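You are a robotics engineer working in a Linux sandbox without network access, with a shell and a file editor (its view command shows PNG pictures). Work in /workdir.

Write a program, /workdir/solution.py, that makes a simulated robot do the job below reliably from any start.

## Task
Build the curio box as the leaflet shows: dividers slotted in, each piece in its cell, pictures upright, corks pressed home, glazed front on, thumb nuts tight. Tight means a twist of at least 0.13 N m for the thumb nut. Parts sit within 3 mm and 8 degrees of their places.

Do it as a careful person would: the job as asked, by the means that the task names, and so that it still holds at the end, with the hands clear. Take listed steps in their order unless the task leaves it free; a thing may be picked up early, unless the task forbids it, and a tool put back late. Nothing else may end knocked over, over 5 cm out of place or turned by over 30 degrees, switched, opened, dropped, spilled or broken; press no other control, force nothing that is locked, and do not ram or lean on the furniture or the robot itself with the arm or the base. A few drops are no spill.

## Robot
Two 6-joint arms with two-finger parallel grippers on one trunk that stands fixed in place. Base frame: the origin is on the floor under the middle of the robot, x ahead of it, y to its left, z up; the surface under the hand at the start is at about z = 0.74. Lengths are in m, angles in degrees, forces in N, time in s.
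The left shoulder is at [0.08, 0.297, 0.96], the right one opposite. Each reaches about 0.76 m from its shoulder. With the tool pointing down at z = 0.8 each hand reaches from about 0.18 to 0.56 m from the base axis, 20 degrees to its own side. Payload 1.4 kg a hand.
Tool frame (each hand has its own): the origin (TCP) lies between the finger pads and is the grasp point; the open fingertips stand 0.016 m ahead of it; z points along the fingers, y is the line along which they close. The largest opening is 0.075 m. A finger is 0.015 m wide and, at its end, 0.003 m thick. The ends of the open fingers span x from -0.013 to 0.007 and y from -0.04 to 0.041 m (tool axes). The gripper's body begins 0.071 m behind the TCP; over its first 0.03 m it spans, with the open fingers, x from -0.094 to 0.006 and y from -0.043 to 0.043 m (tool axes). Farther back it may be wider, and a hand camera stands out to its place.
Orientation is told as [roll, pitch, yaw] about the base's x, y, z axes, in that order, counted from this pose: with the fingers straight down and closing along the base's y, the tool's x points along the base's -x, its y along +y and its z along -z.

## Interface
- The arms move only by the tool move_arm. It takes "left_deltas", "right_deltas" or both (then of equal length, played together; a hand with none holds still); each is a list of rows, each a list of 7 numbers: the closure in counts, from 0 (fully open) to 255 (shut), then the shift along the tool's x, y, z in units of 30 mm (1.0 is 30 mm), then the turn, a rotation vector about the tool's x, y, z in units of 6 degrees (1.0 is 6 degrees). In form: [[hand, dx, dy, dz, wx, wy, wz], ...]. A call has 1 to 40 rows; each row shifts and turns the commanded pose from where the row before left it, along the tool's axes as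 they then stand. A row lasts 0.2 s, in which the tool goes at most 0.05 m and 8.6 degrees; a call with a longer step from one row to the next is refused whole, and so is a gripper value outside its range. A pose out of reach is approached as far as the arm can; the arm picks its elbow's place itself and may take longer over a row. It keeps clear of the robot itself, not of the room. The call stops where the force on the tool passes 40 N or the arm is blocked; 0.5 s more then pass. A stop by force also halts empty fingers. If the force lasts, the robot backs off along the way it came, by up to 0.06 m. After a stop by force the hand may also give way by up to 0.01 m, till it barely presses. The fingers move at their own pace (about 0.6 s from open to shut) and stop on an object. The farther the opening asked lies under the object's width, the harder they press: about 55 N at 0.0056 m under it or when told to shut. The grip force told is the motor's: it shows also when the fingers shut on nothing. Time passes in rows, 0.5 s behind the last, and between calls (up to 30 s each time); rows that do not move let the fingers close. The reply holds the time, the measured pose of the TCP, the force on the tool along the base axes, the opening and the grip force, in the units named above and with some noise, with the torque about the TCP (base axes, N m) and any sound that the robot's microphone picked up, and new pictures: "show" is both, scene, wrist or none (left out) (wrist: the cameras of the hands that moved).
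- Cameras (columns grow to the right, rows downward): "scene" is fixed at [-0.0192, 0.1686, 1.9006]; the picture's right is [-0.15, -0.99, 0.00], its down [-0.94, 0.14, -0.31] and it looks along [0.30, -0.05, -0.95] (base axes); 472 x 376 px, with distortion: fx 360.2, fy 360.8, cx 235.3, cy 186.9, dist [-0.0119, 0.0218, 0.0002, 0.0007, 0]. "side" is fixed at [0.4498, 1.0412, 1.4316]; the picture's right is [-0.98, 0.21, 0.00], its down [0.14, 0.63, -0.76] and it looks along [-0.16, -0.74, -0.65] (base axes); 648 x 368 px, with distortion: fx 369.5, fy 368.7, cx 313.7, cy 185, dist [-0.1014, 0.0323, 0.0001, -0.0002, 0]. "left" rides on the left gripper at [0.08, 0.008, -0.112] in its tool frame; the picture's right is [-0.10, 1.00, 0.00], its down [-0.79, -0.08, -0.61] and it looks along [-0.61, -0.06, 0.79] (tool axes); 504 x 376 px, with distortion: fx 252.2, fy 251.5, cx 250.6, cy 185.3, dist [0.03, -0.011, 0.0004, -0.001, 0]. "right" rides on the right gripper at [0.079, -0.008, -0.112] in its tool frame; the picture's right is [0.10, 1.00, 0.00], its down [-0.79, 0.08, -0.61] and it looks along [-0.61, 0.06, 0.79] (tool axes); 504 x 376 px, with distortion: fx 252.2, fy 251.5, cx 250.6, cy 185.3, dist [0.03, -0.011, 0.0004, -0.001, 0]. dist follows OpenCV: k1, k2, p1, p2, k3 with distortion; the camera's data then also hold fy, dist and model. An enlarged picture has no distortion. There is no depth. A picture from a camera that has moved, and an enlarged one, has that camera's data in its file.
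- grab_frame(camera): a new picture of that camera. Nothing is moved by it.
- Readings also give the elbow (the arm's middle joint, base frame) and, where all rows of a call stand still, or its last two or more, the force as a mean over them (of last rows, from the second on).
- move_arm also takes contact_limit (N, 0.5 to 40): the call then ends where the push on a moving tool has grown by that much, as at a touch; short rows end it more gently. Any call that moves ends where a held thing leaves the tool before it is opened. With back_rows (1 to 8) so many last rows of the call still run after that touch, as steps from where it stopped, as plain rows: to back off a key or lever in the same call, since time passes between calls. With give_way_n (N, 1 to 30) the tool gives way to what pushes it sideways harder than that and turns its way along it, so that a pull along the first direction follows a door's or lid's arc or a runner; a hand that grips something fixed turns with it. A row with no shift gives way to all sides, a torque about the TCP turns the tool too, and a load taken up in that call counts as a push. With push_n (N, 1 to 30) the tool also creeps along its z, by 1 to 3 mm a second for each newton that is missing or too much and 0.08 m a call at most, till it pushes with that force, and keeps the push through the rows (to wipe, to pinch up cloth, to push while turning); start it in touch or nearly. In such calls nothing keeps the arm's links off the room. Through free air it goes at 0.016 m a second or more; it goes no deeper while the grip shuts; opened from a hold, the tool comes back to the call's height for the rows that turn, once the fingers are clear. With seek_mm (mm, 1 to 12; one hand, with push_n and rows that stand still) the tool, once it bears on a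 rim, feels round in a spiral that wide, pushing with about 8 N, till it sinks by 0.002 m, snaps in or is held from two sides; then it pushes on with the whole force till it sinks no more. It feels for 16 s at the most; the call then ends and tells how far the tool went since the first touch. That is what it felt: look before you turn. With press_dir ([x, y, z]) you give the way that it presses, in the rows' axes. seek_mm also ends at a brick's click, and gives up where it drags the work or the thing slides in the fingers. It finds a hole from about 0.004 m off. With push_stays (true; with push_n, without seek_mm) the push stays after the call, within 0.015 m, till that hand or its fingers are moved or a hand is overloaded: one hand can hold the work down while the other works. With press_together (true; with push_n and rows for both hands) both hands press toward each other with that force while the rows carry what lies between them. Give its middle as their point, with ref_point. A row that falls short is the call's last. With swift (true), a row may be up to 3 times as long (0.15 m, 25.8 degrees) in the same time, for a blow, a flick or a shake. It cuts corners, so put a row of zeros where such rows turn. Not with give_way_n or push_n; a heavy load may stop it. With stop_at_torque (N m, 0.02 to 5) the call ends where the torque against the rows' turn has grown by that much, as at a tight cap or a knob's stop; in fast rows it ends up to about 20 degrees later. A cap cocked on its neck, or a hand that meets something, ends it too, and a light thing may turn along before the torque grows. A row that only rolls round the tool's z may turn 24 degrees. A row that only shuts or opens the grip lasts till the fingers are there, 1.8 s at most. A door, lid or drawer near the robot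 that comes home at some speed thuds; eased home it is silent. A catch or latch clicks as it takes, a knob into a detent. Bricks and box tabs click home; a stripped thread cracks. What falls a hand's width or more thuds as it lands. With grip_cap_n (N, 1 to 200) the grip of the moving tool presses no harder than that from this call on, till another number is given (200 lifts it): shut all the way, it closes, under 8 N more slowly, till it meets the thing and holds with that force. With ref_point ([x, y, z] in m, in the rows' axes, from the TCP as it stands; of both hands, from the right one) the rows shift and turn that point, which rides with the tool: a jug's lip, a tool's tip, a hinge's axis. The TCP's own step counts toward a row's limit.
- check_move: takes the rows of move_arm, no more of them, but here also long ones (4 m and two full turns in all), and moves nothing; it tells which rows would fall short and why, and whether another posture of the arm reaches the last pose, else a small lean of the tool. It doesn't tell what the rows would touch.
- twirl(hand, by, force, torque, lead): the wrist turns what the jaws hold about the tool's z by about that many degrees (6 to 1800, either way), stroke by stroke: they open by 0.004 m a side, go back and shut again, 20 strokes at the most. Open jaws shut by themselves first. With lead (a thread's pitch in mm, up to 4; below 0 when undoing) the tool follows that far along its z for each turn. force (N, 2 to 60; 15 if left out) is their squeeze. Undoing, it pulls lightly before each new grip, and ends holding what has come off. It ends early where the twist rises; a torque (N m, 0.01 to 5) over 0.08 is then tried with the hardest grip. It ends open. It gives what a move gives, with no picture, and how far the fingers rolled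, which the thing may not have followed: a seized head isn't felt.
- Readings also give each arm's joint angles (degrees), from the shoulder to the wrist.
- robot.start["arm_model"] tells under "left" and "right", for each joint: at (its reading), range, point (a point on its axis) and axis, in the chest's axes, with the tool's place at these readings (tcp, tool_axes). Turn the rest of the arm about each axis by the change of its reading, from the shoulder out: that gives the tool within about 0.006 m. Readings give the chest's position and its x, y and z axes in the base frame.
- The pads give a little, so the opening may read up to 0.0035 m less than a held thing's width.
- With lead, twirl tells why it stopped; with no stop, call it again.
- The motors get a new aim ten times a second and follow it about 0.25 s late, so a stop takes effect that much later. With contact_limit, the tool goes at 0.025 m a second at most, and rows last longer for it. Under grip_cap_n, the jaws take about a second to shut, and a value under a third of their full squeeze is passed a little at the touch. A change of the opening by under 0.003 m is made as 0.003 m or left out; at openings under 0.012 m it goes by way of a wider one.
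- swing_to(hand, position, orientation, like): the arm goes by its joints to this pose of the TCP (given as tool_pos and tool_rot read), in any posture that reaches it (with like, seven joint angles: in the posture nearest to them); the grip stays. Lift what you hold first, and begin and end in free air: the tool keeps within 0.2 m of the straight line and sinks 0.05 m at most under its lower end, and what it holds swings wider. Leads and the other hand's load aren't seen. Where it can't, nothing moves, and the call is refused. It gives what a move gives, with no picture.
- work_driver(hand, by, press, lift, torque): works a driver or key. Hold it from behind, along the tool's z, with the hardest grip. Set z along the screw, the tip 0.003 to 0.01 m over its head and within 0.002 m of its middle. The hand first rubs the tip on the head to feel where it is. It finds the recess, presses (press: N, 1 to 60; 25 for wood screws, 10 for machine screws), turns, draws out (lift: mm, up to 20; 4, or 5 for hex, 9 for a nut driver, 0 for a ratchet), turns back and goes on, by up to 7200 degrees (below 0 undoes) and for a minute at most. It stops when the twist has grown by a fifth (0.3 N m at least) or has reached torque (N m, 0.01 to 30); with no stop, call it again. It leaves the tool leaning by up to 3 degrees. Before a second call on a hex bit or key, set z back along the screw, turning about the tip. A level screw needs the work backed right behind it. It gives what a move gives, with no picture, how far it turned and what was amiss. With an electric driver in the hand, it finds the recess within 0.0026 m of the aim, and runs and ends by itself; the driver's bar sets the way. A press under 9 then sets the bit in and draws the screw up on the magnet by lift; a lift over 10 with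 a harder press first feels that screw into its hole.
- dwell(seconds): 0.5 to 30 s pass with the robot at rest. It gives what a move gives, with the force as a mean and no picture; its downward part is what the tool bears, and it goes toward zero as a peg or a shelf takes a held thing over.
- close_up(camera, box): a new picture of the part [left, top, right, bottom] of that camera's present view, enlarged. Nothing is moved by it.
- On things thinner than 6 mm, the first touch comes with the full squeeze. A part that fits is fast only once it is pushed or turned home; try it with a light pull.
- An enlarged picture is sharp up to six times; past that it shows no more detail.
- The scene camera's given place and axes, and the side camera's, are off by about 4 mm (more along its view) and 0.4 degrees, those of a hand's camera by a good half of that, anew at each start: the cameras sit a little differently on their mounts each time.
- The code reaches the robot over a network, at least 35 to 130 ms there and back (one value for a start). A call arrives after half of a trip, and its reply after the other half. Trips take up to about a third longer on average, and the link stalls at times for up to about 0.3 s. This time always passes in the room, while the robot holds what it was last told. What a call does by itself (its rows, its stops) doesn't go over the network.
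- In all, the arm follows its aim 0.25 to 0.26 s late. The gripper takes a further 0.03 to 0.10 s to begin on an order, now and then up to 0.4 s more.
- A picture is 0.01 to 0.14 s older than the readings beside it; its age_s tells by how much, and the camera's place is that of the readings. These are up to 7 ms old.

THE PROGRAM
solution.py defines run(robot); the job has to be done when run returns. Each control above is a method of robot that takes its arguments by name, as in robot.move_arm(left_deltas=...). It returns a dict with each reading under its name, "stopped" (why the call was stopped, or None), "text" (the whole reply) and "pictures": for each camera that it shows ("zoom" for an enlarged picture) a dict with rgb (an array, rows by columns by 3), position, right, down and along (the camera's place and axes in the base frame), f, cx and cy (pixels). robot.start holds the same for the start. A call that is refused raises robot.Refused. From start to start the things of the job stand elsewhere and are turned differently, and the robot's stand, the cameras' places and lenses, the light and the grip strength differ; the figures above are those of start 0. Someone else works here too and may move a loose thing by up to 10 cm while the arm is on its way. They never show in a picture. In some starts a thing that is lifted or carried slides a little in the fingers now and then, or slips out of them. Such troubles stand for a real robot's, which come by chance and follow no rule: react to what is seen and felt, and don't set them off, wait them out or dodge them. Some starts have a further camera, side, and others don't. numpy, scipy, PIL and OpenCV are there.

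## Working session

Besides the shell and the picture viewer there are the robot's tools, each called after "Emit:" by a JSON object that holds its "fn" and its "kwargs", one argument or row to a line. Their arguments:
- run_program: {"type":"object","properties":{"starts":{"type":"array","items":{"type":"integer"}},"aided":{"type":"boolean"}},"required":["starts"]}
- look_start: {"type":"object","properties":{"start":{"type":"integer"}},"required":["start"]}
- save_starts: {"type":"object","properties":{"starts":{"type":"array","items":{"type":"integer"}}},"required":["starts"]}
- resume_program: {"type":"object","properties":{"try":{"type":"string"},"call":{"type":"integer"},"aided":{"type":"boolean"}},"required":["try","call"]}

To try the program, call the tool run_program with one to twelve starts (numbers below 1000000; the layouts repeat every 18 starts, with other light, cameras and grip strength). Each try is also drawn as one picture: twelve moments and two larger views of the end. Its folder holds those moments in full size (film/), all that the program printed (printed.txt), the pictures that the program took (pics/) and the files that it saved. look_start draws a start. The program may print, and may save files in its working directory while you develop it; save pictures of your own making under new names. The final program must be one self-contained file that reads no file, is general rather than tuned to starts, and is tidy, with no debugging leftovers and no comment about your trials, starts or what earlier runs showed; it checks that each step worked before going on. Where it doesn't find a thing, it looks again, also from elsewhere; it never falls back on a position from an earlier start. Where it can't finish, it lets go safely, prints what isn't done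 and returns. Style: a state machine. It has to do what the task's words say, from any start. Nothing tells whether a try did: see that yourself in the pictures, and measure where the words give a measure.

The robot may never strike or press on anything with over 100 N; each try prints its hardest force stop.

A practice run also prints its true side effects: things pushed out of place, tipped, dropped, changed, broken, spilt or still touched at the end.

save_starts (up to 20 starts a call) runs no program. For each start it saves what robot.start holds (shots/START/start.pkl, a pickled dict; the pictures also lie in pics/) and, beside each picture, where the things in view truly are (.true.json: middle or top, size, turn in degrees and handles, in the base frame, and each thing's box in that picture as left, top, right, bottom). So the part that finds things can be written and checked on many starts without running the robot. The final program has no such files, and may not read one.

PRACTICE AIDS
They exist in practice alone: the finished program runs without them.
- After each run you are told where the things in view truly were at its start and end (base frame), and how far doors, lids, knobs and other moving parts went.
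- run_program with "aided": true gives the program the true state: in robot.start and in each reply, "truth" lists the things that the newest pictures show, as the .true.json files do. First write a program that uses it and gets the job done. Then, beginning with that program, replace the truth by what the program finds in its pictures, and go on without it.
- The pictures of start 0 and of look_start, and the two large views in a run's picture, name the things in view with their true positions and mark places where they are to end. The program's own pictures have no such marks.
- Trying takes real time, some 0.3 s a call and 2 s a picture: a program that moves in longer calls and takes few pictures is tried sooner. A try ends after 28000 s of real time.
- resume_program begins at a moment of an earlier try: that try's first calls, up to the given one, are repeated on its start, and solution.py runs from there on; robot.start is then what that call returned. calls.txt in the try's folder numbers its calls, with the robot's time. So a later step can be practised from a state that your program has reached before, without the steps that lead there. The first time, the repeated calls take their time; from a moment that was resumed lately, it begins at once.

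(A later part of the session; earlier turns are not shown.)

```bash
cd /workdir; cat src/p4*.py src/p5*.py
```

```text
# ---------------------------------------------------------------------------------------------
# Calibration and arm motion

NO_LOAD = np.zeros((0, 3))


class Calibration:
    """A Kalman filter for what the readings get wrong, and for the place of the case.

    Per arm it holds the joints' offsets and sag, the shift and tilt of the base and the camera's seat.
    """
    PART = {"left": slice(0, 20), "right": slice(20, 40)}

    def __init__(self):
        mean = np.r_[np.zeros(6), np.array([0.03, 0.03, 0.45]) * DEG, np.zeros(11)]
        spread = np.r_[np.array([0.8, 0.6, 0.6, 3, 1.2, 3, 0.02, 0.05, 0.2]) * DEG, np.array([8, 4, 4]) * MM,
                       np.full(2, 0.7 * DEG), np.full(3, 2.2 * MM), np.full(3, 0.2 * DEG)]
        self.state = np.r_[mean, mean, 0, 0, 0]
        self.covariance = np.diag(np.r_[spread, spread, 0, 0, 0] ** 2)
        self.mounts = {}

    def own(self, side, state=None):
        return (self.state if state is None else state)[self.PART[side]]

    def base(self, side, state=None):
        return frame(None, SHOULDER[side]) @ twist(np.r_[self.own(side, state)[9:14], 0]) @ frame(None, -SHOULDER[side])

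    def tool(self, side, q, state=None):
        own = self.own(side, state)
        angles = q + own[:6]
        angles[1:4] += own[6:9] * gravity_torques(side, q)
        return self.base(side, state) @ forward(side, angles)[0]

    def camera(self, side, q, state=None):
        return self.tool(side, q, state) @ self.mounts[side] @ twist(self.own(side, state)[14:])

    def case(self, state=None):
        return on_table(*(self.state if state is None else state)[40:])

    def angles(self, side, pose):
        """The joint readings at which the tool truly has this pose."""
        own, q = self.own(side), inverse(side, inv(self.base(side)) @ pose)
        q[1:4] -= own[6:9] * gravity_torques(side, q)
        return q - own[:6]

    def loosen_case(self, shift, pose=None):
        if pose is not None:
            self.state[40:] = *pose[:2, 3], yaw_of(pose)
        self.covariance[40:, 40:] += np.diag([shift, shift, shift / 0.15]) ** 2

    def update(self, side, q, fit, body, noise):
        """Takes in the fit of a body whose pose `body(state)` gives. Tells whether it was credible enough for that."""
        camera, axes, expected = self.camera(side, q), fit.axes, inv(body(self.state))

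        def apparent(state):
            return untwist(inv(axes) @ camera @ inv(self.camera(side, q, state)) @ body(state) @ expected @ axes)

        seen = untwist(inv(axes) @ fit.pose @ expected @ axes)
        noise = np.linalg.inv(fit.information * 0.3 + 1e-3 * np.eye(6)) + np.diag(noise) ** 2
        used = np.r_[np.arange(40)[self.PART[side]], 40:43]
        state, H = self.state.copy(), np.zeros((6, 43))
        for _ in range(2):
            here = apparent(state)
            H[:, used] = np.array([apparent(state + 1e-5 * step) - here for step in np.eye(43)[used]]).T / 1e-5
            spread = H @ self.covariance @ H.T + noise
            gain = self.covariance @ H.T @ np.linalg.inv(spread)
            miss = seen - here + H @ (state - self.state)
            state = self.state + gain @ miss
        note("    surprise", np.sqrt(miss @ np.linalg.solve(spread, miss) / 6))  #D
        if miss @ np.linalg.solve(spread, miss) > 6 * 4**2:
            return False
        self.state, self.covariance = state, self.covariance - gain @ spread @ gain.T
        return True


class Arm:
    """One arm, moved and read in true poses. `load` holds points of what it carries, in the tool frame."""
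    PLAY = np.array([0.8, 0.6, 0.6, 0.5, 0.8, 0.8]) * DEG
    KEEP_OFF = np.array([2, 2, 5, 1.5, 2, 2]) * DEG
    STIFFNESS = np.array([80.0, 80, 80, 40, 10, 10])

    def __init__(self, robot, side, calibration):
        self.robot, self.side, self.calibration = robot, side, calibration
        self.closure, self.load, self.heard, self.in_step = 0.0, NO_LOAD, 0, True
        self.take(robot.start)
        self.command = self.reading
        calibration.mounts[side] = inv(self.reading) @ Picture(robot.start["pictures"][side]).pose

    def take(self, reply):
        roll, pitch, yaw = np.array(reply[self.side + "_tool_rot"]) * DEG
        self.reading = frame(rot_z(yaw) @ rot_y(pitch) @ rot_x(roll) @ DOWN, reply[self.side + "_tool_pos"])
        self.q = inverse(self.side, self.reading)
        self.width = reply[self.side + "_width"]
        self.force = np.array(reply[self.side + "_ft_force"])
        self.torque = np.array(reply[self.side + "_wrist_torque"])
        self.reply = reply

    @property
    def pose(self):
        return self.calibration.tool(self.side, self.q)

    @property
    def camera(self):
        return self.calibration.camera(self.side, self.q)

    def angles(self, pose):
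        return self.calibration.angles(self.side, pose)

    def as_read(self, pose):
        return forward(self.side, self.angles(pose))[0]

    def paced(self, start, goal):
        """The poses, one a row, on the way between two joint readings. A nearly straight elbow moves slowly."""
        shares = np.linspace(0, 1, 2 + int(np.abs(goal - start).max() / (4 * DEG)))
        path = start + (goal - start) * shares[:, None]
        ways = np.array([untwist(inv(a) @ b) for a, b in itertools.pairwise(forward(self.side, q)[0] for q in path)])
        elbow = np.abs(np.diff(path[:, 2])) / (np.interp(path[1:, 2] / DEG, (45, 85), (2.5, 6)) * DEG)
        rows = np.r_[0, np.cumsum(np.max([norm(ways[:, :3]) / 0.045, norm(ways[:, 3:]) / (7.8 * DEG), elbow], axis=0) + 1e-6)]
        return [forward(self.side, start + (goal - start) * share)[0]
                for share in np.interp(np.linspace(0, rows[-1], int(rows[-1]) + 2)[1:], rows, shares)]

    def swing(self, *waypoints, pause=0, **options):
        """Goes by the joints through these joint readings, each kept inside the limits."""
        steps = []
        for q in waypoints:
            for pose in self.paced(inverse(self.side, self.command), np.clip(q, JOINT_LOW + self.KEEP_OFF, JOINT_HIGH - self.KEEP_OFF)):
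                steps.append(untwist(inv(self.command) @ pose))
                self.command = pose
        rows = [[float(v) for v in (self.closure, *step[:3] / 0.03, *step[3:] / (6 * DEG))]
                for step in steps + [np.zeros(6)] * pause]
        for first in range(0, len(rows), 40):
            self.take(self.robot.move_arm(**{self.side + "_deltas": rows[first:first + 40]}, **options))
            self.heard += self.reply["text"].count("heard: snap")
            if self.reply["stopped"] or "out of reach" in self.reply["text"]:
                self.command, self.in_step = self.reading, False
                raise Trouble(f"the {self.side} arm stopped: {self.reply['stopped'] or 'it fell short'}")

    def send(self, poses, **options):
        """Goes through these poses (as read)."""
        self.swing(*(inverse(self.side, pose) for pose in poses), **options)

    def get_in_step(self):
        """After a stop the robot's commanded pose is only roughly known; an absolute move sets it anew."""
        roll, pitch, yaw = Rotation.from_matrix(self.command[:3, :3] @ DOWN).as_euler("xyz", degrees=True)
        self.take(self.robot.swing_to(hand=self.side, position=self.command[:3, 3].tolist(), orientation=[roll, pitch, yaw]))
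        self.in_step = True

    def line(self, *targets, step=40 * MM, turn=7 * DEG, **options):
        """Goes straight through these true poses."""
        poses, last = [], self.command
        for target in map(self.as_read, targets):
            way = untwist(inv(last) @ target)
            count = int(max(norm(way[:3]) / step, norm(way[3:]) / turn)) + 1
            poses += [blend(last, target, (k + 1) / count) for k in range(count)]
            last = target
        self.send(poses, **options)

    def nudge(self, target, gain=1.0, **options):
        """Moves the command by what the tool lacks of this true pose."""
        lack = untwist(inv(self.reading) @ self.as_read(target)) * gain
        count = int(max(norm(lack[:3]) / 0.01, norm(lack[3:]) / (4 * DEG))) + 1
        self.send([self.command @ twist(lack * (k + 1) / count) for k in range(count)], **options)

    def settle(self, target, across=0.8 * MM, height=1.5 * MM, tries=5):
        for _ in range(tries):
            if gap_xy(self.pose, target) < across and abs(self.pose[2, 3] - target[2, 3]) < height:
                break
            self.nudge(target, 0.8)

    def come_down(self, target, bias):
        """Backs off and comes down to the pose, with the joints' play taken up the same way each time."""
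        high, middle, low = (self.angles(raised(target, height)) + bias for height in (0.01, 0.004, 0))
        way = np.sign(low - high)
        way[[0, 4, 5]] = 1
        back = high - way * self.PLAY
        self.swing(inverse(self.side, raised(self.command, 0.008)), back, back, high, high, middle, low)

    def sink(self, depth, rows=3):
        self.send([raised(self.command, -depth * (k + 1) / rows) for k in range(rows)])

    def wiggle(self, radius, turns=2):
        """Circles about the command, wider where the arm is softer."""
        ring = [[radius * np.cos(a), (radius + 1.5 * MM) * np.sin(a), 0] for a in np.arange(6 * turns) * np.pi / 3]
        self.send([shifted(self.command, rot_z(self.q[0]) @ offset) for offset in ring] + [self.command])

    def leaning(self, q, point, force):
        """The joint command that makes a point of the tool, held up at these joint readings, bear with this force."""
        here = apply(forward(self.side, q)[0], point)
        slopes = np.array([apply(forward(self.side, q + 1e-5 * step)[0], point) - here for step in np.eye(6)]) / 1e-5
        return q + slopes @ force / self.STIFFNESS

    def jaws(self, width, **options):
        self.closure = float(np.clip(255 * (1 - width / 0.075), 0, 255))
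        self.swing(pause=1, **options)

    def hand(self, tool=None, margin=1.5):
        """The hand as a body that hides things."""
        return self.pose if tool is None else tool, finger_models(round(self.width / MM), UNKNOWN, margin) + [PALM]

    def picture(self):
        picture = Picture(self.robot.grab_frame(camera=self.side)["pictures"][self.side])
        picture.pose = self.camera
        return picture


def enlarged(robot, camera, whole, low, high):
    """A part of a camera's view, with its pose carried over from the whole picture."""
    picture = Picture(robot.close_up(camera=camera, box=[int(round(v)) for v in (*low, *high)])["pictures"]["zoom"])
    picture.pose = whole.pose @ inv(whole.told) @ picture.told
    return picture


def close_up(robot, camera, whole, points):
    """An enlarged picture that holds these points."""
    pixels = np.clip(whole.pixels(points), 0, whole.size)
    half = whole.size / 2 * np.clip((np.ptp(pixels, axis=0) / whole.size).max(), 1 / 6, 1)
    middle = np.clip((pixels.min(0) + pixels.max(0)) / 2, half, whole.size - half)
    return enlarged(robot, camera, whole, middle - half, middle + half)


# ---------------------------------------------------------------------------------------------
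# Free space

class Terrain:
    """A height map of what stands on the table, widened by several margins."""
    MARGINS = (1, 2, 4, 7, 12)
    ORIGIN, SHAPE = np.array([0.0, -0.8]), (1000, 1700)

    def __init__(self, bodies, leaflet=on_table(0.8, 0), wall=0.9):
        heights = np.zeros(self.SHAPE, np.uint8)
        footprints = [apply(pose, solid.corners()) for pose, solids in bodies for solid in solids]
        footprints += [apply(leaflet, block_hull((x, 200), (-215, 215), (0, (x + 4) * 1.73)).corners())
                       for x in range(0, 150, 4)]
        for corners in sorted(footprints, key=lambda corners: corners[:, 2].max()):
            outline = cv2.convexHull(np.round((corners[:, :2] - self.ORIGIN)[:, ::-1] / MM * 8).astype(np.int32))
            cv2.fillConvexPoly(heights, outline, min((corners[:, 2].max() - TABLE_Z) / MM, 255), shift=3)
        heights[:165, 360:1240] = 123
        for shoulder in SHOULDER.values():
            cv2.circle(heights, np.round((shoulder[:2] - self.ORIGIN)[::-1] / MM).astype(int).tolist(), 64, 254, -1)
        heights[int(wall / MM):] = 255
        self.maps = [cv2.dilate(heights, cv2.getStructuringElement(cv2.MORPH_ELLIPSE, (2 * m + 1, 2 * m + 1)))
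                     for m in self.MARGINS]

    def clearance(self, points, least=0):
        """The widest margin, in mm, by which all points stay beside what is higher than they are."""
        i, j = np.clip(np.round((points[:, :2] - self.ORIGIN) / MM), 0, np.subtract(self.SHAPE, 1)).astype(int).T
        height = np.minimum((points[:, 2] - TABLE_Z) / MM, 255)
        for margin, heights in list(zip(self.MARGINS, self.maps))[::-1]:
            if margin >= least and (height > heights[i, j]).all():
                return margin
        return 0

    def shows(self, eye, point):
        """Whether the line of sight passes over everything."""
        return self.clearance(np.linspace(point, eye, 40)) > 0


@functools.lru_cache(maxsize=None)
def hand_points(width_mm):
    """Points on the hand in the tool frame; those far from the fingertips stand out by a margin."""
    fingers = np.vstack([hull.edges()[0] for hull in finger_models(width_mm)])
    fingers[:, 0] *= np.where((fingers[:, 0] < 0) & (fingers[:, 2] < 0), 1.18, 1)
    points = [fingers[fingers[:, 2] > -30 * MM], fingers[::6]]
    points += [part for hull in (PALM, WRIST, CAMERA) for part in (hull.edges()[0], hull.corners())]
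    return np.vstack(points)


def arm_points(side, q):
    """Points under the forearm and the wrist."""
    places = forward(side, q)[1]
    spine = np.vstack([np.linspace(places[2], places[3], 6), places[4]])
    return (spine[:, None] + 0.035 * np.array([[1, 0, -1], [-1, 0, -1], [0, 1, -1], [0, -1, -1]])).reshape(-1, 3)


def body_points(arm, q):
    """Points on the hand, its load and the arm at these joint readings."""
    hand = np.vstack([hand_points(int(arm.width / MM))[::3], arm.load])
    return np.vstack([apply(arm.calibration.tool(arm.side, q), hand), arm_points(arm.side, q)])


def arm_body(arm):
    """The whole arm as a body that hides things."""
    places = forward(arm.side, arm.q)[1]
    cube = block_hull(*[(-45, 45)] * 3).corners()
    links = [Hull(np.vstack([a + cube, b + cube]) / MM) for a, b in zip(places[1:], places[2:])]
    return np.eye(4), links + [Posed(arm.pose, solid) for solid in arm.hand()[1] + [WRIST, CAMERA]]


def plan_swing(arm, goal, terrain, other):
    """Joint waypoints from where the arm is to `goal`, drawn back as far as it takes to pass freely."""
    others = cKDTree(body_points(other, other.q))

    def free(a, b):
        count = int(np.abs(b - a).max() / (3 * DEG)) + 2
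        for k in range(1, count):
            q = a + (b - a) * k / count
            room = 15 * MM * min(1.0, np.abs(q - arm.q).max() / (12 * DEG), np.abs(q - goal).max() / (12 * DEG))
            world = body_points(arm, q)
            if others.query(world[::4], distance_upper_bound=0.04)[0].min() < 0.04:
                return False
            if not terrain.clearance(world - UP * room, least=7 if room > 14 * MM else 1):
                return False
        return True

    def retreats(q):
        """Places to draw back to from these joint readings: straight up, or by the shoulder."""
        up = [inverse(arm.side, raised(forward(arm.side, q)[0], height)) for height in (0.04, 0.08, 0.13)]
        back = [np.clip(q + angle * DEG * np.array([0, -1, 0.45, 0.4, 0, 0]), JOINT_LOW + 0.1, JOINT_HIGH - 0.1)
                for angle in (12, 24, 40, 60)]
        return [q] + [via for via in up + back if slack(via) > 2 * DEG and free(q, via)]

    if free(arm.q, goal):
        return [goal]
    routes = [[arm.q, a, b, goal] for a, b in itertools.product(retreats(arm.q), retreats(goal))]
    for _, a, b, _ in sorted(routes, key=lambda route: np.abs(np.diff(route, axis=0)).max(1).sum()):
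        if free(a, b):
            return [via for via in (a, b) if via is not arm.q and via is not goal] + [goal]
    return None


def looking_at(arm, point, axes, distance, row=-0.25):
    """The tool pose with these axes that shows the point over the fingertips."""
    mount = arm.calibration.mounts[arm.side]
    return frame(axes, point - axes @ apply(mount, np.array([0, row, 1]) * distance))


def bearing(side, point):
    return np.arctan2(point[1] - SHOULDER[side][1], point[0] - SHOULDER[side][0])


def viewpoints(arms, points, terrain):
    """Arms and tool poses whose camera shows these points, the best first."""
    middle, options = points.mean(0), []
    for arm, yaw, lean, distance in itertools.product(arms, (0, -25, 25, -50, 50), (25, 10, 40, 55), (0.2, 0.27, 0.36)):
        pose = looking_at(arm, middle, pointing(bearing(arm.side, middle) + yaw * DEG, lean * DEG), distance)
        q = arm.angles(pose)
        if slack(q) > 4 * DEG and terrain.clearance(body_points(arm, q) - UP * 0.025, 12):
            eye = (pose @ arm.calibration.mounts[arm.side])[:3, 3]
            seen = np.mean([terrain.shows(eye, point) for point in points])
            options.append((seen - distance + 0.5 * unit(eye - middle)[2] - 0.1 * abs(q[0]), arm, pose))
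    return [option[1:] for option in sorted(options, key=lambda option: -option[0])]
```

```bash
cd /workdir; cat src/p6*.py src/p9*.py
```

```text
# ---------------------------------------------------------------------------------------------
# The parts, and ways to grip and move them

HOVER, RELEASE = 45 * MM, 7 * MM
ROUND = np.arange(24) * 15 * DEG
LEANS = np.array([20, 10, 30, 0, 40, -10, 48, -20]) * DEG
FINGERTIP = np.array([5, 0, 16]) * MM
NUT_OPENING, NUT_CAUGHT, NUT_SEATED, CORK_HOME = 32 * MM, 53.1, 48.4, 23.5


class Part:
    """One piece of the kit. `goal` is its pose in the case, `entry` the height at which it meets its seat,
    `tips` how far over its foot the fingertips stay, and `turns` the turns that leave it the same."""

    def __init__(self, name, solids, goal, entry, tips, widths, turns, bulk=None):
        self.name, self.kind, self.solids, self.bulk = name, name.split()[-1], solids, bulk or solids
        self.goal, self.entry, self.tips = at(*np.array(goal[:3]) * MM, *goal[3:]), entry * MM, tips * MM
        self.widths, self.turns = np.array(widths) * MM, turns
        self.small = self.kind not in ("divider", "front")
        self.points = np.vstack([solid.corners() for solid in self.bulk])
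        self.outline = self.points[::4] if self.small else np.vstack([solid.edges(np.ones(3))[0] for solid in solids])[::4]
        self.middle = (self.points.min(0) + self.points.max(0)) / 2
        self.pose, self.placed, self.done, self.tries = None, False, False, 0

    def width(self, grip):
        return grip[:2, 1] ** 2 @ self.widths / norm(grip[:2, 1]) ** 2

    def opening(self, grip):
        """How wide the jaws come down on it."""
        return self.width(grip) + 14 * MM * (1 + abs(grip[2, 1]))

    def around(self, pose, factor):
        return apply(pose, (self.points - self.middle) * factor + self.middle)

    def grips(self, banks=(0, -4, 4)):
        """Ways to hold it: how little each is liked, the tool's pose in the part's frame as it closes, and the
        pose that it has afterwards. These differ where a banked hand takes a divider that then tips into line."""
        yaws = np.arange(4) * np.pi / 2 if self.kind == "block" else [0.0]
        shifts = np.array([0, -0.25, 0.25, -0.5, 0.5, -0.72, 0.72]) * self.points[:, 0].max()
        for yaw, lean, shift, bank in itertools.product(yaws, LEANS, *((shifts, banks) if self.kind == "divider" else ([0], [0]))):
            cost = ((lean - 15 * DEG) / (25 * DEG)) ** 2 + (shift / 0.04) ** 2 + 0.3 * (len(yaws) > 1 and np.cos(yaw) > 0.5)
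            grip, pivot = grip_at(yaw, lean, self.tips, shift), at(z=self.tips + 5 * MM)
            yield cost + abs(bank) / 2, pivot @ frame(rot_x(bank * DEG)) @ inv(pivot) @ grip, grip


def grip_at(yaw, lean, tips, shift=0.0):
    """The tool over a point on the x axis, with the lowest corner of its fingertips at the height `tips`."""
    axes = pointing(yaw, lean)
    height = tips + 5 * MM * np.cos(lean) + 6 * MM * abs(np.sin(lean))
    return frame(axes, np.array([shift, 0, height]) - axes[:, 2] * 11 * MM)


def kit():
    """The parts in the leaflet's order."""
    both = np.array([0, np.pi])
    parts = [Part("long divider", LONG_DIVIDER, (0, 0, FLOOR), RIM, 22, (3, 3), both)]
    parts += [Part("short divider", SHORT_DIVIDER, (x, 0, FLOOR, np.pi / 2), RIM, 22, (3, 3), both) for x in (-64, 0, 64)]
    parts += [Part(f"{name} jar", jar_model(colour), (*CELLS[f"{name} jar"], FLOOR), SEAT_TOP, 8, (28, 28), ROUND, GLASS)
              for name, colour in PIGMENT.items()]
    parts += [Part("cork", CORK, (*CELLS[f"{name} jar"], CORK_HOME + 1.7), FLOOR + 23, 8, (23, 23), ROUND)
              for name in PIGMENT]
    parts += [Part(f"{name} reel", reel_model(colour), (*CELLS[f"{name} reel"], FLOOR), PEG_TOP, 10, (25, 25), ROUND)
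              for name, colour in THREAD.items()]
    parts += [Part(f"{name} block", [slab(30, 40, 0, 26, colour, dim(colour, 0.65), step=2 * MM)],
                   (*CELLS[f"{name} block"], FLOOR), SEAT_TOP, 10, (30, 40), [0.0]) for name, colour in PAINT.items()]
    parts += [Part("glazed front", FRONT, (0, 0, RIM), STUD_TOP, 11, (20, 20), both)]
    parts += [Part("thumb nut", NUT, (x, y, NUT_CAUGHT), STUD_TOP, 4.5, (20, 20), ROUND) for x, y in STUDS]
    return parts


def strain(arm, pose, opening, terrain, rise=HOVER):
    """How awkward it is to come down to this tool pose with this opening; infinite where it can't be done."""
    q = arm.angles(pose)
    room = slack(q)
    room = min(room, slack(arm.angles(raised(pose, rise)))) if room > 3 * DEG else room
    if room < 3 * DEG:
        return np.inf
    clearance = terrain.clearance(np.vstack([apply(pose, hand_points(int(opening / MM))), arm_points(arm.side, q)]))
    return 15 * DEG / room + 5 / clearance + 0.3 * q[5] ** 2 + q[0] ** 4 if clearance else np.inf


def easiest(arm, poses, opening, terrain):
    return min(((strain(arm, pose, opening, terrain), pose) for pose in poses), key=lambda option: option[0])


def stroke(arm, nut, grip, terrain):
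    """The cost of screwing down a nut with this grip, the tool's pose as a stroke begins, and the stroke's angle."""
    ahead = bearing(arm.side, nut[:3, 3]) + np.arctan2(grip[0, 1], grip[1, 1])
    poses = [at(*nut[:3, 3], ahead + a * DEG) @ grip for a in range(100, -101, -10)]
    good = "".join("x" if strain(arm, pose, NUT_OPENING, terrain, 0.03) < 5.5 else " " for pose in poses)
    longest = max(good.split(" "), key=len)
    if len(longest) < 5:
        return np.inf, poses[0], 0.0
    return 60 / (len(longest) - 1) - 3, poses[good.index(longest)], (len(longest) - 1) * 10 * DEG


class Route(NamedTuple):
    """One handling of a part: the tool's pose in the part's frame as it takes hold and afterwards, and the part's
    pose at the end. The `deed` is to "insert" it, to "stage" it on its way there, to "drag" it nearer, or to "shift"
    the rack by it."""
    cost: float
    deed: str
    arm: Arm
    touch: np.ndarray
    grip: np.ndarray
    end: np.ndarray = None


def cheapest(routes):
    return min((route for route in routes if route.cost < np.inf), key=lambda route: route.cost, default=None)


def nearest_arm(arms, pose):
    return min(arms, key=lambda arm: norm(pose[:2, 3] - SHOULDER[arm.side][:2]))


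class Router:
    """Finds the easiest way to get a part from where it is to its goal."""
    EASY, DETOUR = 9.0, 4.0

    def __init__(self, arms, part, goal, terrain):
        self.part, self.terrain = part, terrain
        self.ways = [(arm, *grip) for arm in arms for grip in part.grips()]
        ends = {}
        for arm, _, _, grip in self.ways:
            if (arm, grip.tobytes()) not in ends:
                ends[arm, grip.tobytes()] = (stroke(arm, goal, grip, terrain)[:2] if part.kind == "nut"
                                             else self.reach(arm, goal, grip, part.width(grip) + RELEASE))
        self.ends = [ends[arm, grip.tobytes()] for arm, _, _, grip in self.ways]

    def reach(self, arm, pose, grip, opening=None):
        poses = [pose @ at(yaw=turn) @ grip for turn in self.part.turns]
        return easiest(arm, poses, opening or self.part.opening(grip), self.terrain)

    def picks(self, pose):
        """For each way of holding, the route that lifts the part from this pose and leads nowhere yet."""
        routes = []
        for arm, cost, touch, grip in self.ways:
            effort, tool = self.reach(arm, pose, touch)
            if effort < np.inf and self.part.small:
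                eye = (raised(tool, HOVER) @ arm.calibration.mounts[arm.side])[:3, 3]
                effort += 5 * (not self.terrain.shows(eye, apply(pose, self.part.middle)))
            turn = inv(pose) @ tool @ inv(touch)
            routes.append(Route(cost + effort, "insert", arm, turn @ touch, turn @ grip))
        return routes

    def best(self, pose, stages):
        """The best route from this pose, by way of one of the `stages` if need be; None if there is none."""
        picks = self.picks(pose)
        best = min((pick._replace(cost=pick.cost + cost, end=tool @ inv(pick.grip)) for pick, (cost, tool) in zip(picks, self.ends)),
                   key=lambda route: route.cost)
        firsts = sorted((pick for pick in picks if pick.cost < np.inf), key=lambda pick: pick.cost)[:4 if self.part.small else None]
        lasts = sorted(((way[1] + end[0], way[0], way[3]) for way, end in zip(self.ways, self.ends)
                        if end[0] < np.inf and np.allclose(way[2], way[3])), key=lambda last: last[0])[:4]
        for stage in stages if best.cost > self.EASY and firsts and lasts else ():
            rest = self.DETOUR + 3 * gap_xy(stage, pose) + min(
                cost + self.reach(arm, stage, grip)[0] for cost, arm, grip in lasts)
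            for first in firsts:
                if first.cost + rest < best.cost:
                    cost, tool = self.reach(first.arm, stage, first.grip)
                    if first.cost + cost + rest < best.cost:
                        best = first._replace(cost=first.cost + cost + rest, deed="stage", end=tool @ inv(first.grip))
        return cheapest([best])


def plan_drag(arms, part, pose, router):
    """The best way to draw a part nearer with the shut fingertips on its far edge; None if there is none."""
    arm = nearest_arm(arms, pose)
    ahead, rim = bearing(arm.side, pose[:3, 3]), apply(frame(pose[:3, :3]), part.points)
    rim = rim[rim[:, 2] > rim[:, 2].max() - 0.5 * MM]
    sides = ConvexHull(rim[:, :2]).equations
    footprint = apply(pose, np.vstack([solid.edges(np.ones(3))[0] for solid in part.bulk]) * [1, 1, 0] + 2 * MM * UP)
    options = []
    for aside, length in itertools.product((0, -20, 20, -40, 40, -60, 60), (0.02, 0.035, 0.05, 0.07)):
        back = toward(ahead + aside * DEG)
        if not all(router.terrain.clearance(footprint - back * gone, 4) for gone in np.arange(0.01, length + 0.005, 0.005)):
            continue
        end = shifted(pose, -back * length)
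        later = min(12 + 100 * (norm(end[:2, 3] - SHOULDER[arm.side][:2]) - 0.6), *(pick.cost for pick in router.picks(end)))
        edge = 1 / np.max(sides[:, :2] @ back[:2] / -sides[:, 2])
        for lean, roll, overhang in itertools.product((45, 52, 58, 63, 68), (-60, 60, -90, 90), (4 * MM, -7 * MM)):
            axes = pointing(ahead, lean * DEG) @ rot_z(roll * DEG)
            contact = np.array([6.5 * MM * (abs(roll) < 80), -np.sign(roll) * 2.5 * MM, 14 * MM - max(overhang, 0)])
            tool = frame(axes, pose[:3, 3] + back * (edge + min(overhang, 0)) + UP * rim[0, 2] - axes @ contact)
            effort = max(strain(arm, shifted(tool, -back * gone), 0, router.terrain, 0.03) for gone in (0, length / 2, length))
            if overhang > 0 or part.kind != "jar":
                cost = later + effort + 3 * (overhang < 0) + (aside / 40) ** 2 + 20 * length
                options.append(Route(cost, "drag", arm, inv(pose) @ tool, inv(pose) @ tool, end))
    return cheapest(options)


def astray(pose, home, share=1.0):
    return gap_xy(pose, home) > 0.043 * share or gap_yaw(pose, home) > 26.5 * DEG * share


def plan_shift(arms, bench, handle, wanted):
    """The least move of the rack after which the dividers, or at least a `wanted` one, can be lifted straight out;
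    None if there is none. The last divider has to leave the rack near its home."""
    arm, stock, terrain = nearest_arm(arms, bench.rack), bench.stock(), bench.terrain(rack=False)
    outline = RACK[0].edges(None)[0] * [1, 1, 0] + 2 * MM * UP
    spare = at(*toward(bearing(arm.side, bench.rack[:3, 3])) * 6 * MM)
    holds, beside = {}, {part: Terrain([(bench.rack, RACK)] + [(other.pose, other.bulk) for other in stock if other is not part])
                         for part in stock}
    for part in stock:
        routers = [Router([arm], part, bench.case @ twin.goal, terrain) for twin in bench.parts if twin.name == part.name and not twin.done]
        ways = [way for way, *ends in zip(routers[0].ways, *(router.ends for router in routers)) if min(end[0] for end in ends) < np.inf]
        tools = (part.pose @ at(yaw=turn) @ way[2] for way in ways for turn in part.turns)
        holds[part] = [inv(bench.rack) @ tool for tool in tools if beside[part].clearance(apply(tool, hand_points(18)), 2)]

    @functools.lru_cache(maxsize=None)
    def frees(move, part):
        return any(strain(arm, spare @ racks[move] @ hold, 18 * MM, terrain) < np.inf for hold in holds[part])

    def distance(rack):
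        return (sum(share * (gap_xy(rack, pose) + 0.09 * gap_yaw(rack, pose)) for share, pose in ((1, bench.rack), (0.5, bench.home)))
                + 0.08 * astray(rack, bench.home, 0.91))

    racks = sorted((shifted(bench.home, [x * MM, y * MM, 0]) @ at(yaw=turn * DEG)
                    for x in range(-91, 8, 7) for y in range(-60, 61, 15) for turn in range(-48, 49, 4)), key=distance)
    racks = [rack for rack in racks if len(stock) > 1 or not astray(rack, bench.home, 0.91)]
    for (need, parts), (move, rack) in itertools.product(((all, stock), (any, wanted)), enumerate(racks)):
        path = [blend(bench.rack, rack, share) for share in np.linspace(1, 0, 7)]
        if all(terrain.clearance(apply(pose, outline), 4) for pose in path[:-2]) and need(frees(move, part) for part in parts):
            seats, options = [pose @ inv(bench.rack) @ handle.pose for pose in path[::3]], []
            for (cost, touch, grip), turn in itertools.product(handle.grips(range(-28, 29, 7)), handle.turns):
                touch, grip = at(yaw=turn) @ touch, at(yaw=turn) @ grip
                for seat in seats:
                    cost += strain(arm, seat @ touch, handle.opening(touch), terrain) / 3 if cost < np.inf else 0
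                if cost < np.inf and beside[handle].clearance(apply(handle.pose @ touch, hand_points(int(handle.opening(touch) / MM))), 2):
                    options.append(Route(cost, "shift", arm, touch, grip, seats[0]))
            if options:
                return cheapest(options)
    return None


# ---------------------------------------------------------------------------------------------
# Feeding a held part into its place

class Insertion:
    """Guides a held part by sight. Poses called `relative` are told from the part's goal.

    For a large part, the other arm is the `helper`: its camera shows from the side how the part hangs in the fingers.
    """

    def __init__(self, bench, arm, helper, part, held, goal):
        self.bench, self.arm, self.helper, self.part, self.held, self.goal = bench, arm, helper, part, held, goal
        self.depth, self.bias, self.tool = part.entry - part.goal[2, 3], np.zeros(6), arm.pose

    def tool_at(self, relative):
        return self.goal @ relative @ inv(self.held)

    def helper_pose(self, terrain):
        """The pose from which the other hand has the best view of the part, clear of the working arm."""
        arm, helper, part = self.arm, self.helper, self.part
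        busy = cKDTree(np.vstack([body_points(arm, arm.angles(self.tool_at(at(z=z)))) for z in (0, 0.04, 0.09)]))
        marks = apply(raised(self.goal, self.depth), part.outline[::1 + len(part.outline) // 60])
        holder = (self.tool_at(at(z=self.depth)), arm.hand()[1] + [WRIST, CAMERA])
        face = self.goal[:3, 1] if part.kind == "divider" else UP
        options = []
        for yaw, lean, distance, row in itertools.product(np.arange(0, 131, 15) * np.sign(SHOULDER[arm.side][1]),
                                                          (0, 12, 24, 36, 48), (0.29, 0.33, 0.38), (-0.15, -0.36)):
            pose = looking_at(helper, marks.mean(0), pointing(yaw * DEG, lean * DEG), distance, row)
            q, camera = helper.angles(pose), pose @ helper.calibration.mounts[helper.side]
            if slack(q) < 6 * DEG or camera[0, 3] < 0.15:
                continue
            body = body_points(helper, q)
            if terrain.clearance(body - UP * 0.02, 12) and busy.query(body[::3])[0].min() > 0.055:
                local, rays = apply(inv(camera), marks), marks - camera[:3, 3]
                seen = np.mean((np.abs(local[:, :2] / local[:, 2:]) < [0.93, 0.7]).all(1)
                               & (cast([holder, helper.hand(pose)], camera[:3, 3], rays)[1] > 1))
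                options.append((seen**2 * min(abs(unit(rays.mean(0)) @ face), 0.55) / distance**0.5, pose))
        note("helper", len(options), max([o[0] for o in options] + [0]))  #D
        return max(options, key=lambda option: option[0])[1] if options else None

    def look(self, wide=False):
        """The part's relative pose."""
        picture, self.tool = self.bench.sight(self.arm, [(self.arm.pose @ self.held, self.part.bulk)])
        if not self.part.small:
            self.fit_large(picture, wide)
        elif wide:
            pose = self.tool @ self.held
            fit = self.bench.close_fit(self.arm, picture, self.tool, self.part, pose, [0.002, 0.0005, 0.002, 0.01, 0.03, 0.01])
            note("  in hand", fit.score, inv(self.tool) @ fit.pose @ inv(self.held))  #D
            if fit.score > 0.6 and np.abs(apply(fit.pose, self.part.points) - apply(pose, self.part.points)).max() > 1.2 * MM:
                self.held = inv(self.tool) @ fit.pose
        relative = inv(self.goal) @ self.tool @ self.held
        note("  look", relative, self.bench.score, self.arm.force)  #D
        return relative

    def fit_large(self, picture, wide):
        """Measures how a large part hangs in the fingers."""
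        bench, part, tool = self.bench, self.part, self.tool
        pictures, holder = [picture], (tool, self.arm.hand()[1] + [CAMERA])
        scenery = [TABLE, (bench.case, bench.marks()), holder]
        if self.helper:
            side, stand = bench.sight(self.helper, [holder, (tool @ self.held, part.bulk)])
            pictures.insert(0, close_up(bench.robot, self.helper.side, side, part.around(tool @ self.held, [1.1, 1.1, 1.4])))
            scenery.append(self.helper.hand(stand))
        variants = [tool @ frame(rot_y(a * DEG)) @ self.held for a in (-12, -9, -6, -4, -2, 2, 4, 6, 9, 12)]
        fit = Fit(pictures, tool @ self.held, part.solids, scenery, [0.004, 0.001, 0.004, 0.01, 0.05, 0.005], axes=tool,
                  reach=14 if wide else 0, rounds=(6, 4, 3, 2, 2), blind=part.kind == "divider", variants=variants)
        note("  large", fit.score, fit.count, inv(tool) @ fit.pose @ inv(self.held))  #D
        if wide or fit.score < 0.5: keep("large", pictures[0], fit, scenery)  #D
        if fit.score > 0.4:
            self.held = inv(tool) @ fit.pose

    def align(self, wanted, probes, tolerance):
        """Comes down again and again, learning the arm's error, till the probes are where `wanted` puts them."""
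        self.arm.line(raised(self.tool_at(wanted), 0.009))
        for gain in (1.0, 0.8, 0.6, 0.5, 0.5, 0.4, 0.4, 0.4):
            self.arm.come_down(self.tool_at(wanted), self.bias)
            reached = self.look()
            if (np.abs(apply(reached, probes) - apply(wanted, probes)) < np.multiply(tolerance, MM)).all():
                break
            self.bias += (self.arm.angles(self.tool_at(wanted)) - self.arm.angles(self.tool)) * gain

    def command(self, poses):
        self.arm.swing(*(self.arm.angles(self.tool_at(relative)) + self.bias for relative in poses))

    def drop_in(self):
        """Lowers the part straight into its seat, feeling round where it bears on the rim. Tells whether it is in."""
        arm, kind = self.arm, self.part.kind
        probes = np.array([(x, y, 0) for x, y in {"front": STUDS, "block": [(-15, -20), (15, 20)]}.get(kind, [(0, 0)])]) * MM
        self.align(at(z=self.depth + 3 * MM), probes, (0.45, 0.45, 2) if len(probes) == 1 else (0.65, 0.65, 2.5))
        arm.sink(8 * MM)
        for radius in (2, 3.2, 4.5, None):
            if apply(self.look(), probes)[:, 2].max() < max(self.depth - 2 * MM, self.depth / 2):
                break
            if radius is None:
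                return False
            arm.wiggle(radius * MM)
        arm.sink(self.depth, 4)
        for _ in range(3):
            arm.wiggle(2 * MM, 1)
            if apply(self.look(), probes)[:, 2].max() < 1.5 * MM + 0.5 * MM * (kind == "front"):
                return True
            arm.sink(3 * MM)
        return False

    def slot_in(self):
        """Feeds a divider in, first the end near the hand, then the other one. Tells whether it is down."""
        grip, half = inv(self.held), self.part.points[:, 0].max()
        end = np.sign(grip[0, 3] if abs(grip[0, 3]) > 0.012 else grip[0, 0])
        ends = np.array([[end * half, 0, 0], [-end * half, 0, 0]])

        def posed(back, aside, height, rise, swing=0.0):
            """The near end drawn back, aside and over the rim; the far end higher and swung aside (all in mm)."""
            turn = rot_z(-end * swing * MM / 2 / half) @ rot_y(end * rise * MM / 2 / half)
            return at(end * (half - back * MM), aside * MM, self.depth + height * MM) @ frame(turn) @ at(-end * half)

        def heights():
            return (apply(self.look(), ends)[:, 2] - self.depth) / MM

        def to_and_fro(amount):
            return amount * np.array([1, 1, -1, -1, 1, 1, -1, -1, 0])

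        self.align(posed(1, 0, 3, 7), ends, [(0.9, 0.35, 2), (3, 0.9, 3)])
        self.command([posed(1, 0, height, 7) for height in (0, -2, -4)])
        for amount in (3, 4.5, 6, None):
            if heights()[0] < -1.5:
                break
            if amount is None:
                return False
            self.command([posed(1, aside, -4, 7) for aside in to_and_fro(amount)])
        self.command([posed(back, 0, -5, rise) for back, rise in ((-2, 7), (-3, 5), (-3, 2), (-3, 0), (-3, -2))])
        for amount in (4, 7, 10, 13, None):
            now = heights()
            if now[1] < -1.5:
                break
            if amount is None:
                return False
            self.command([posed(-3, 0, -5, -2, swing) for swing in to_and_fro(amount)])
        for _ in range(8):
            self.command([posed(0, 0, height, 0) for height in np.linspace(now.mean(), now.mean() - 12, 4)[1:]])
            before, now = now, heights()
            if now.mean() > before.mean() - 2:
                if now.max() < 4 - self.depth / MM:
                    return True
                self.arm.wiggle(2 * MM)
        return False
```

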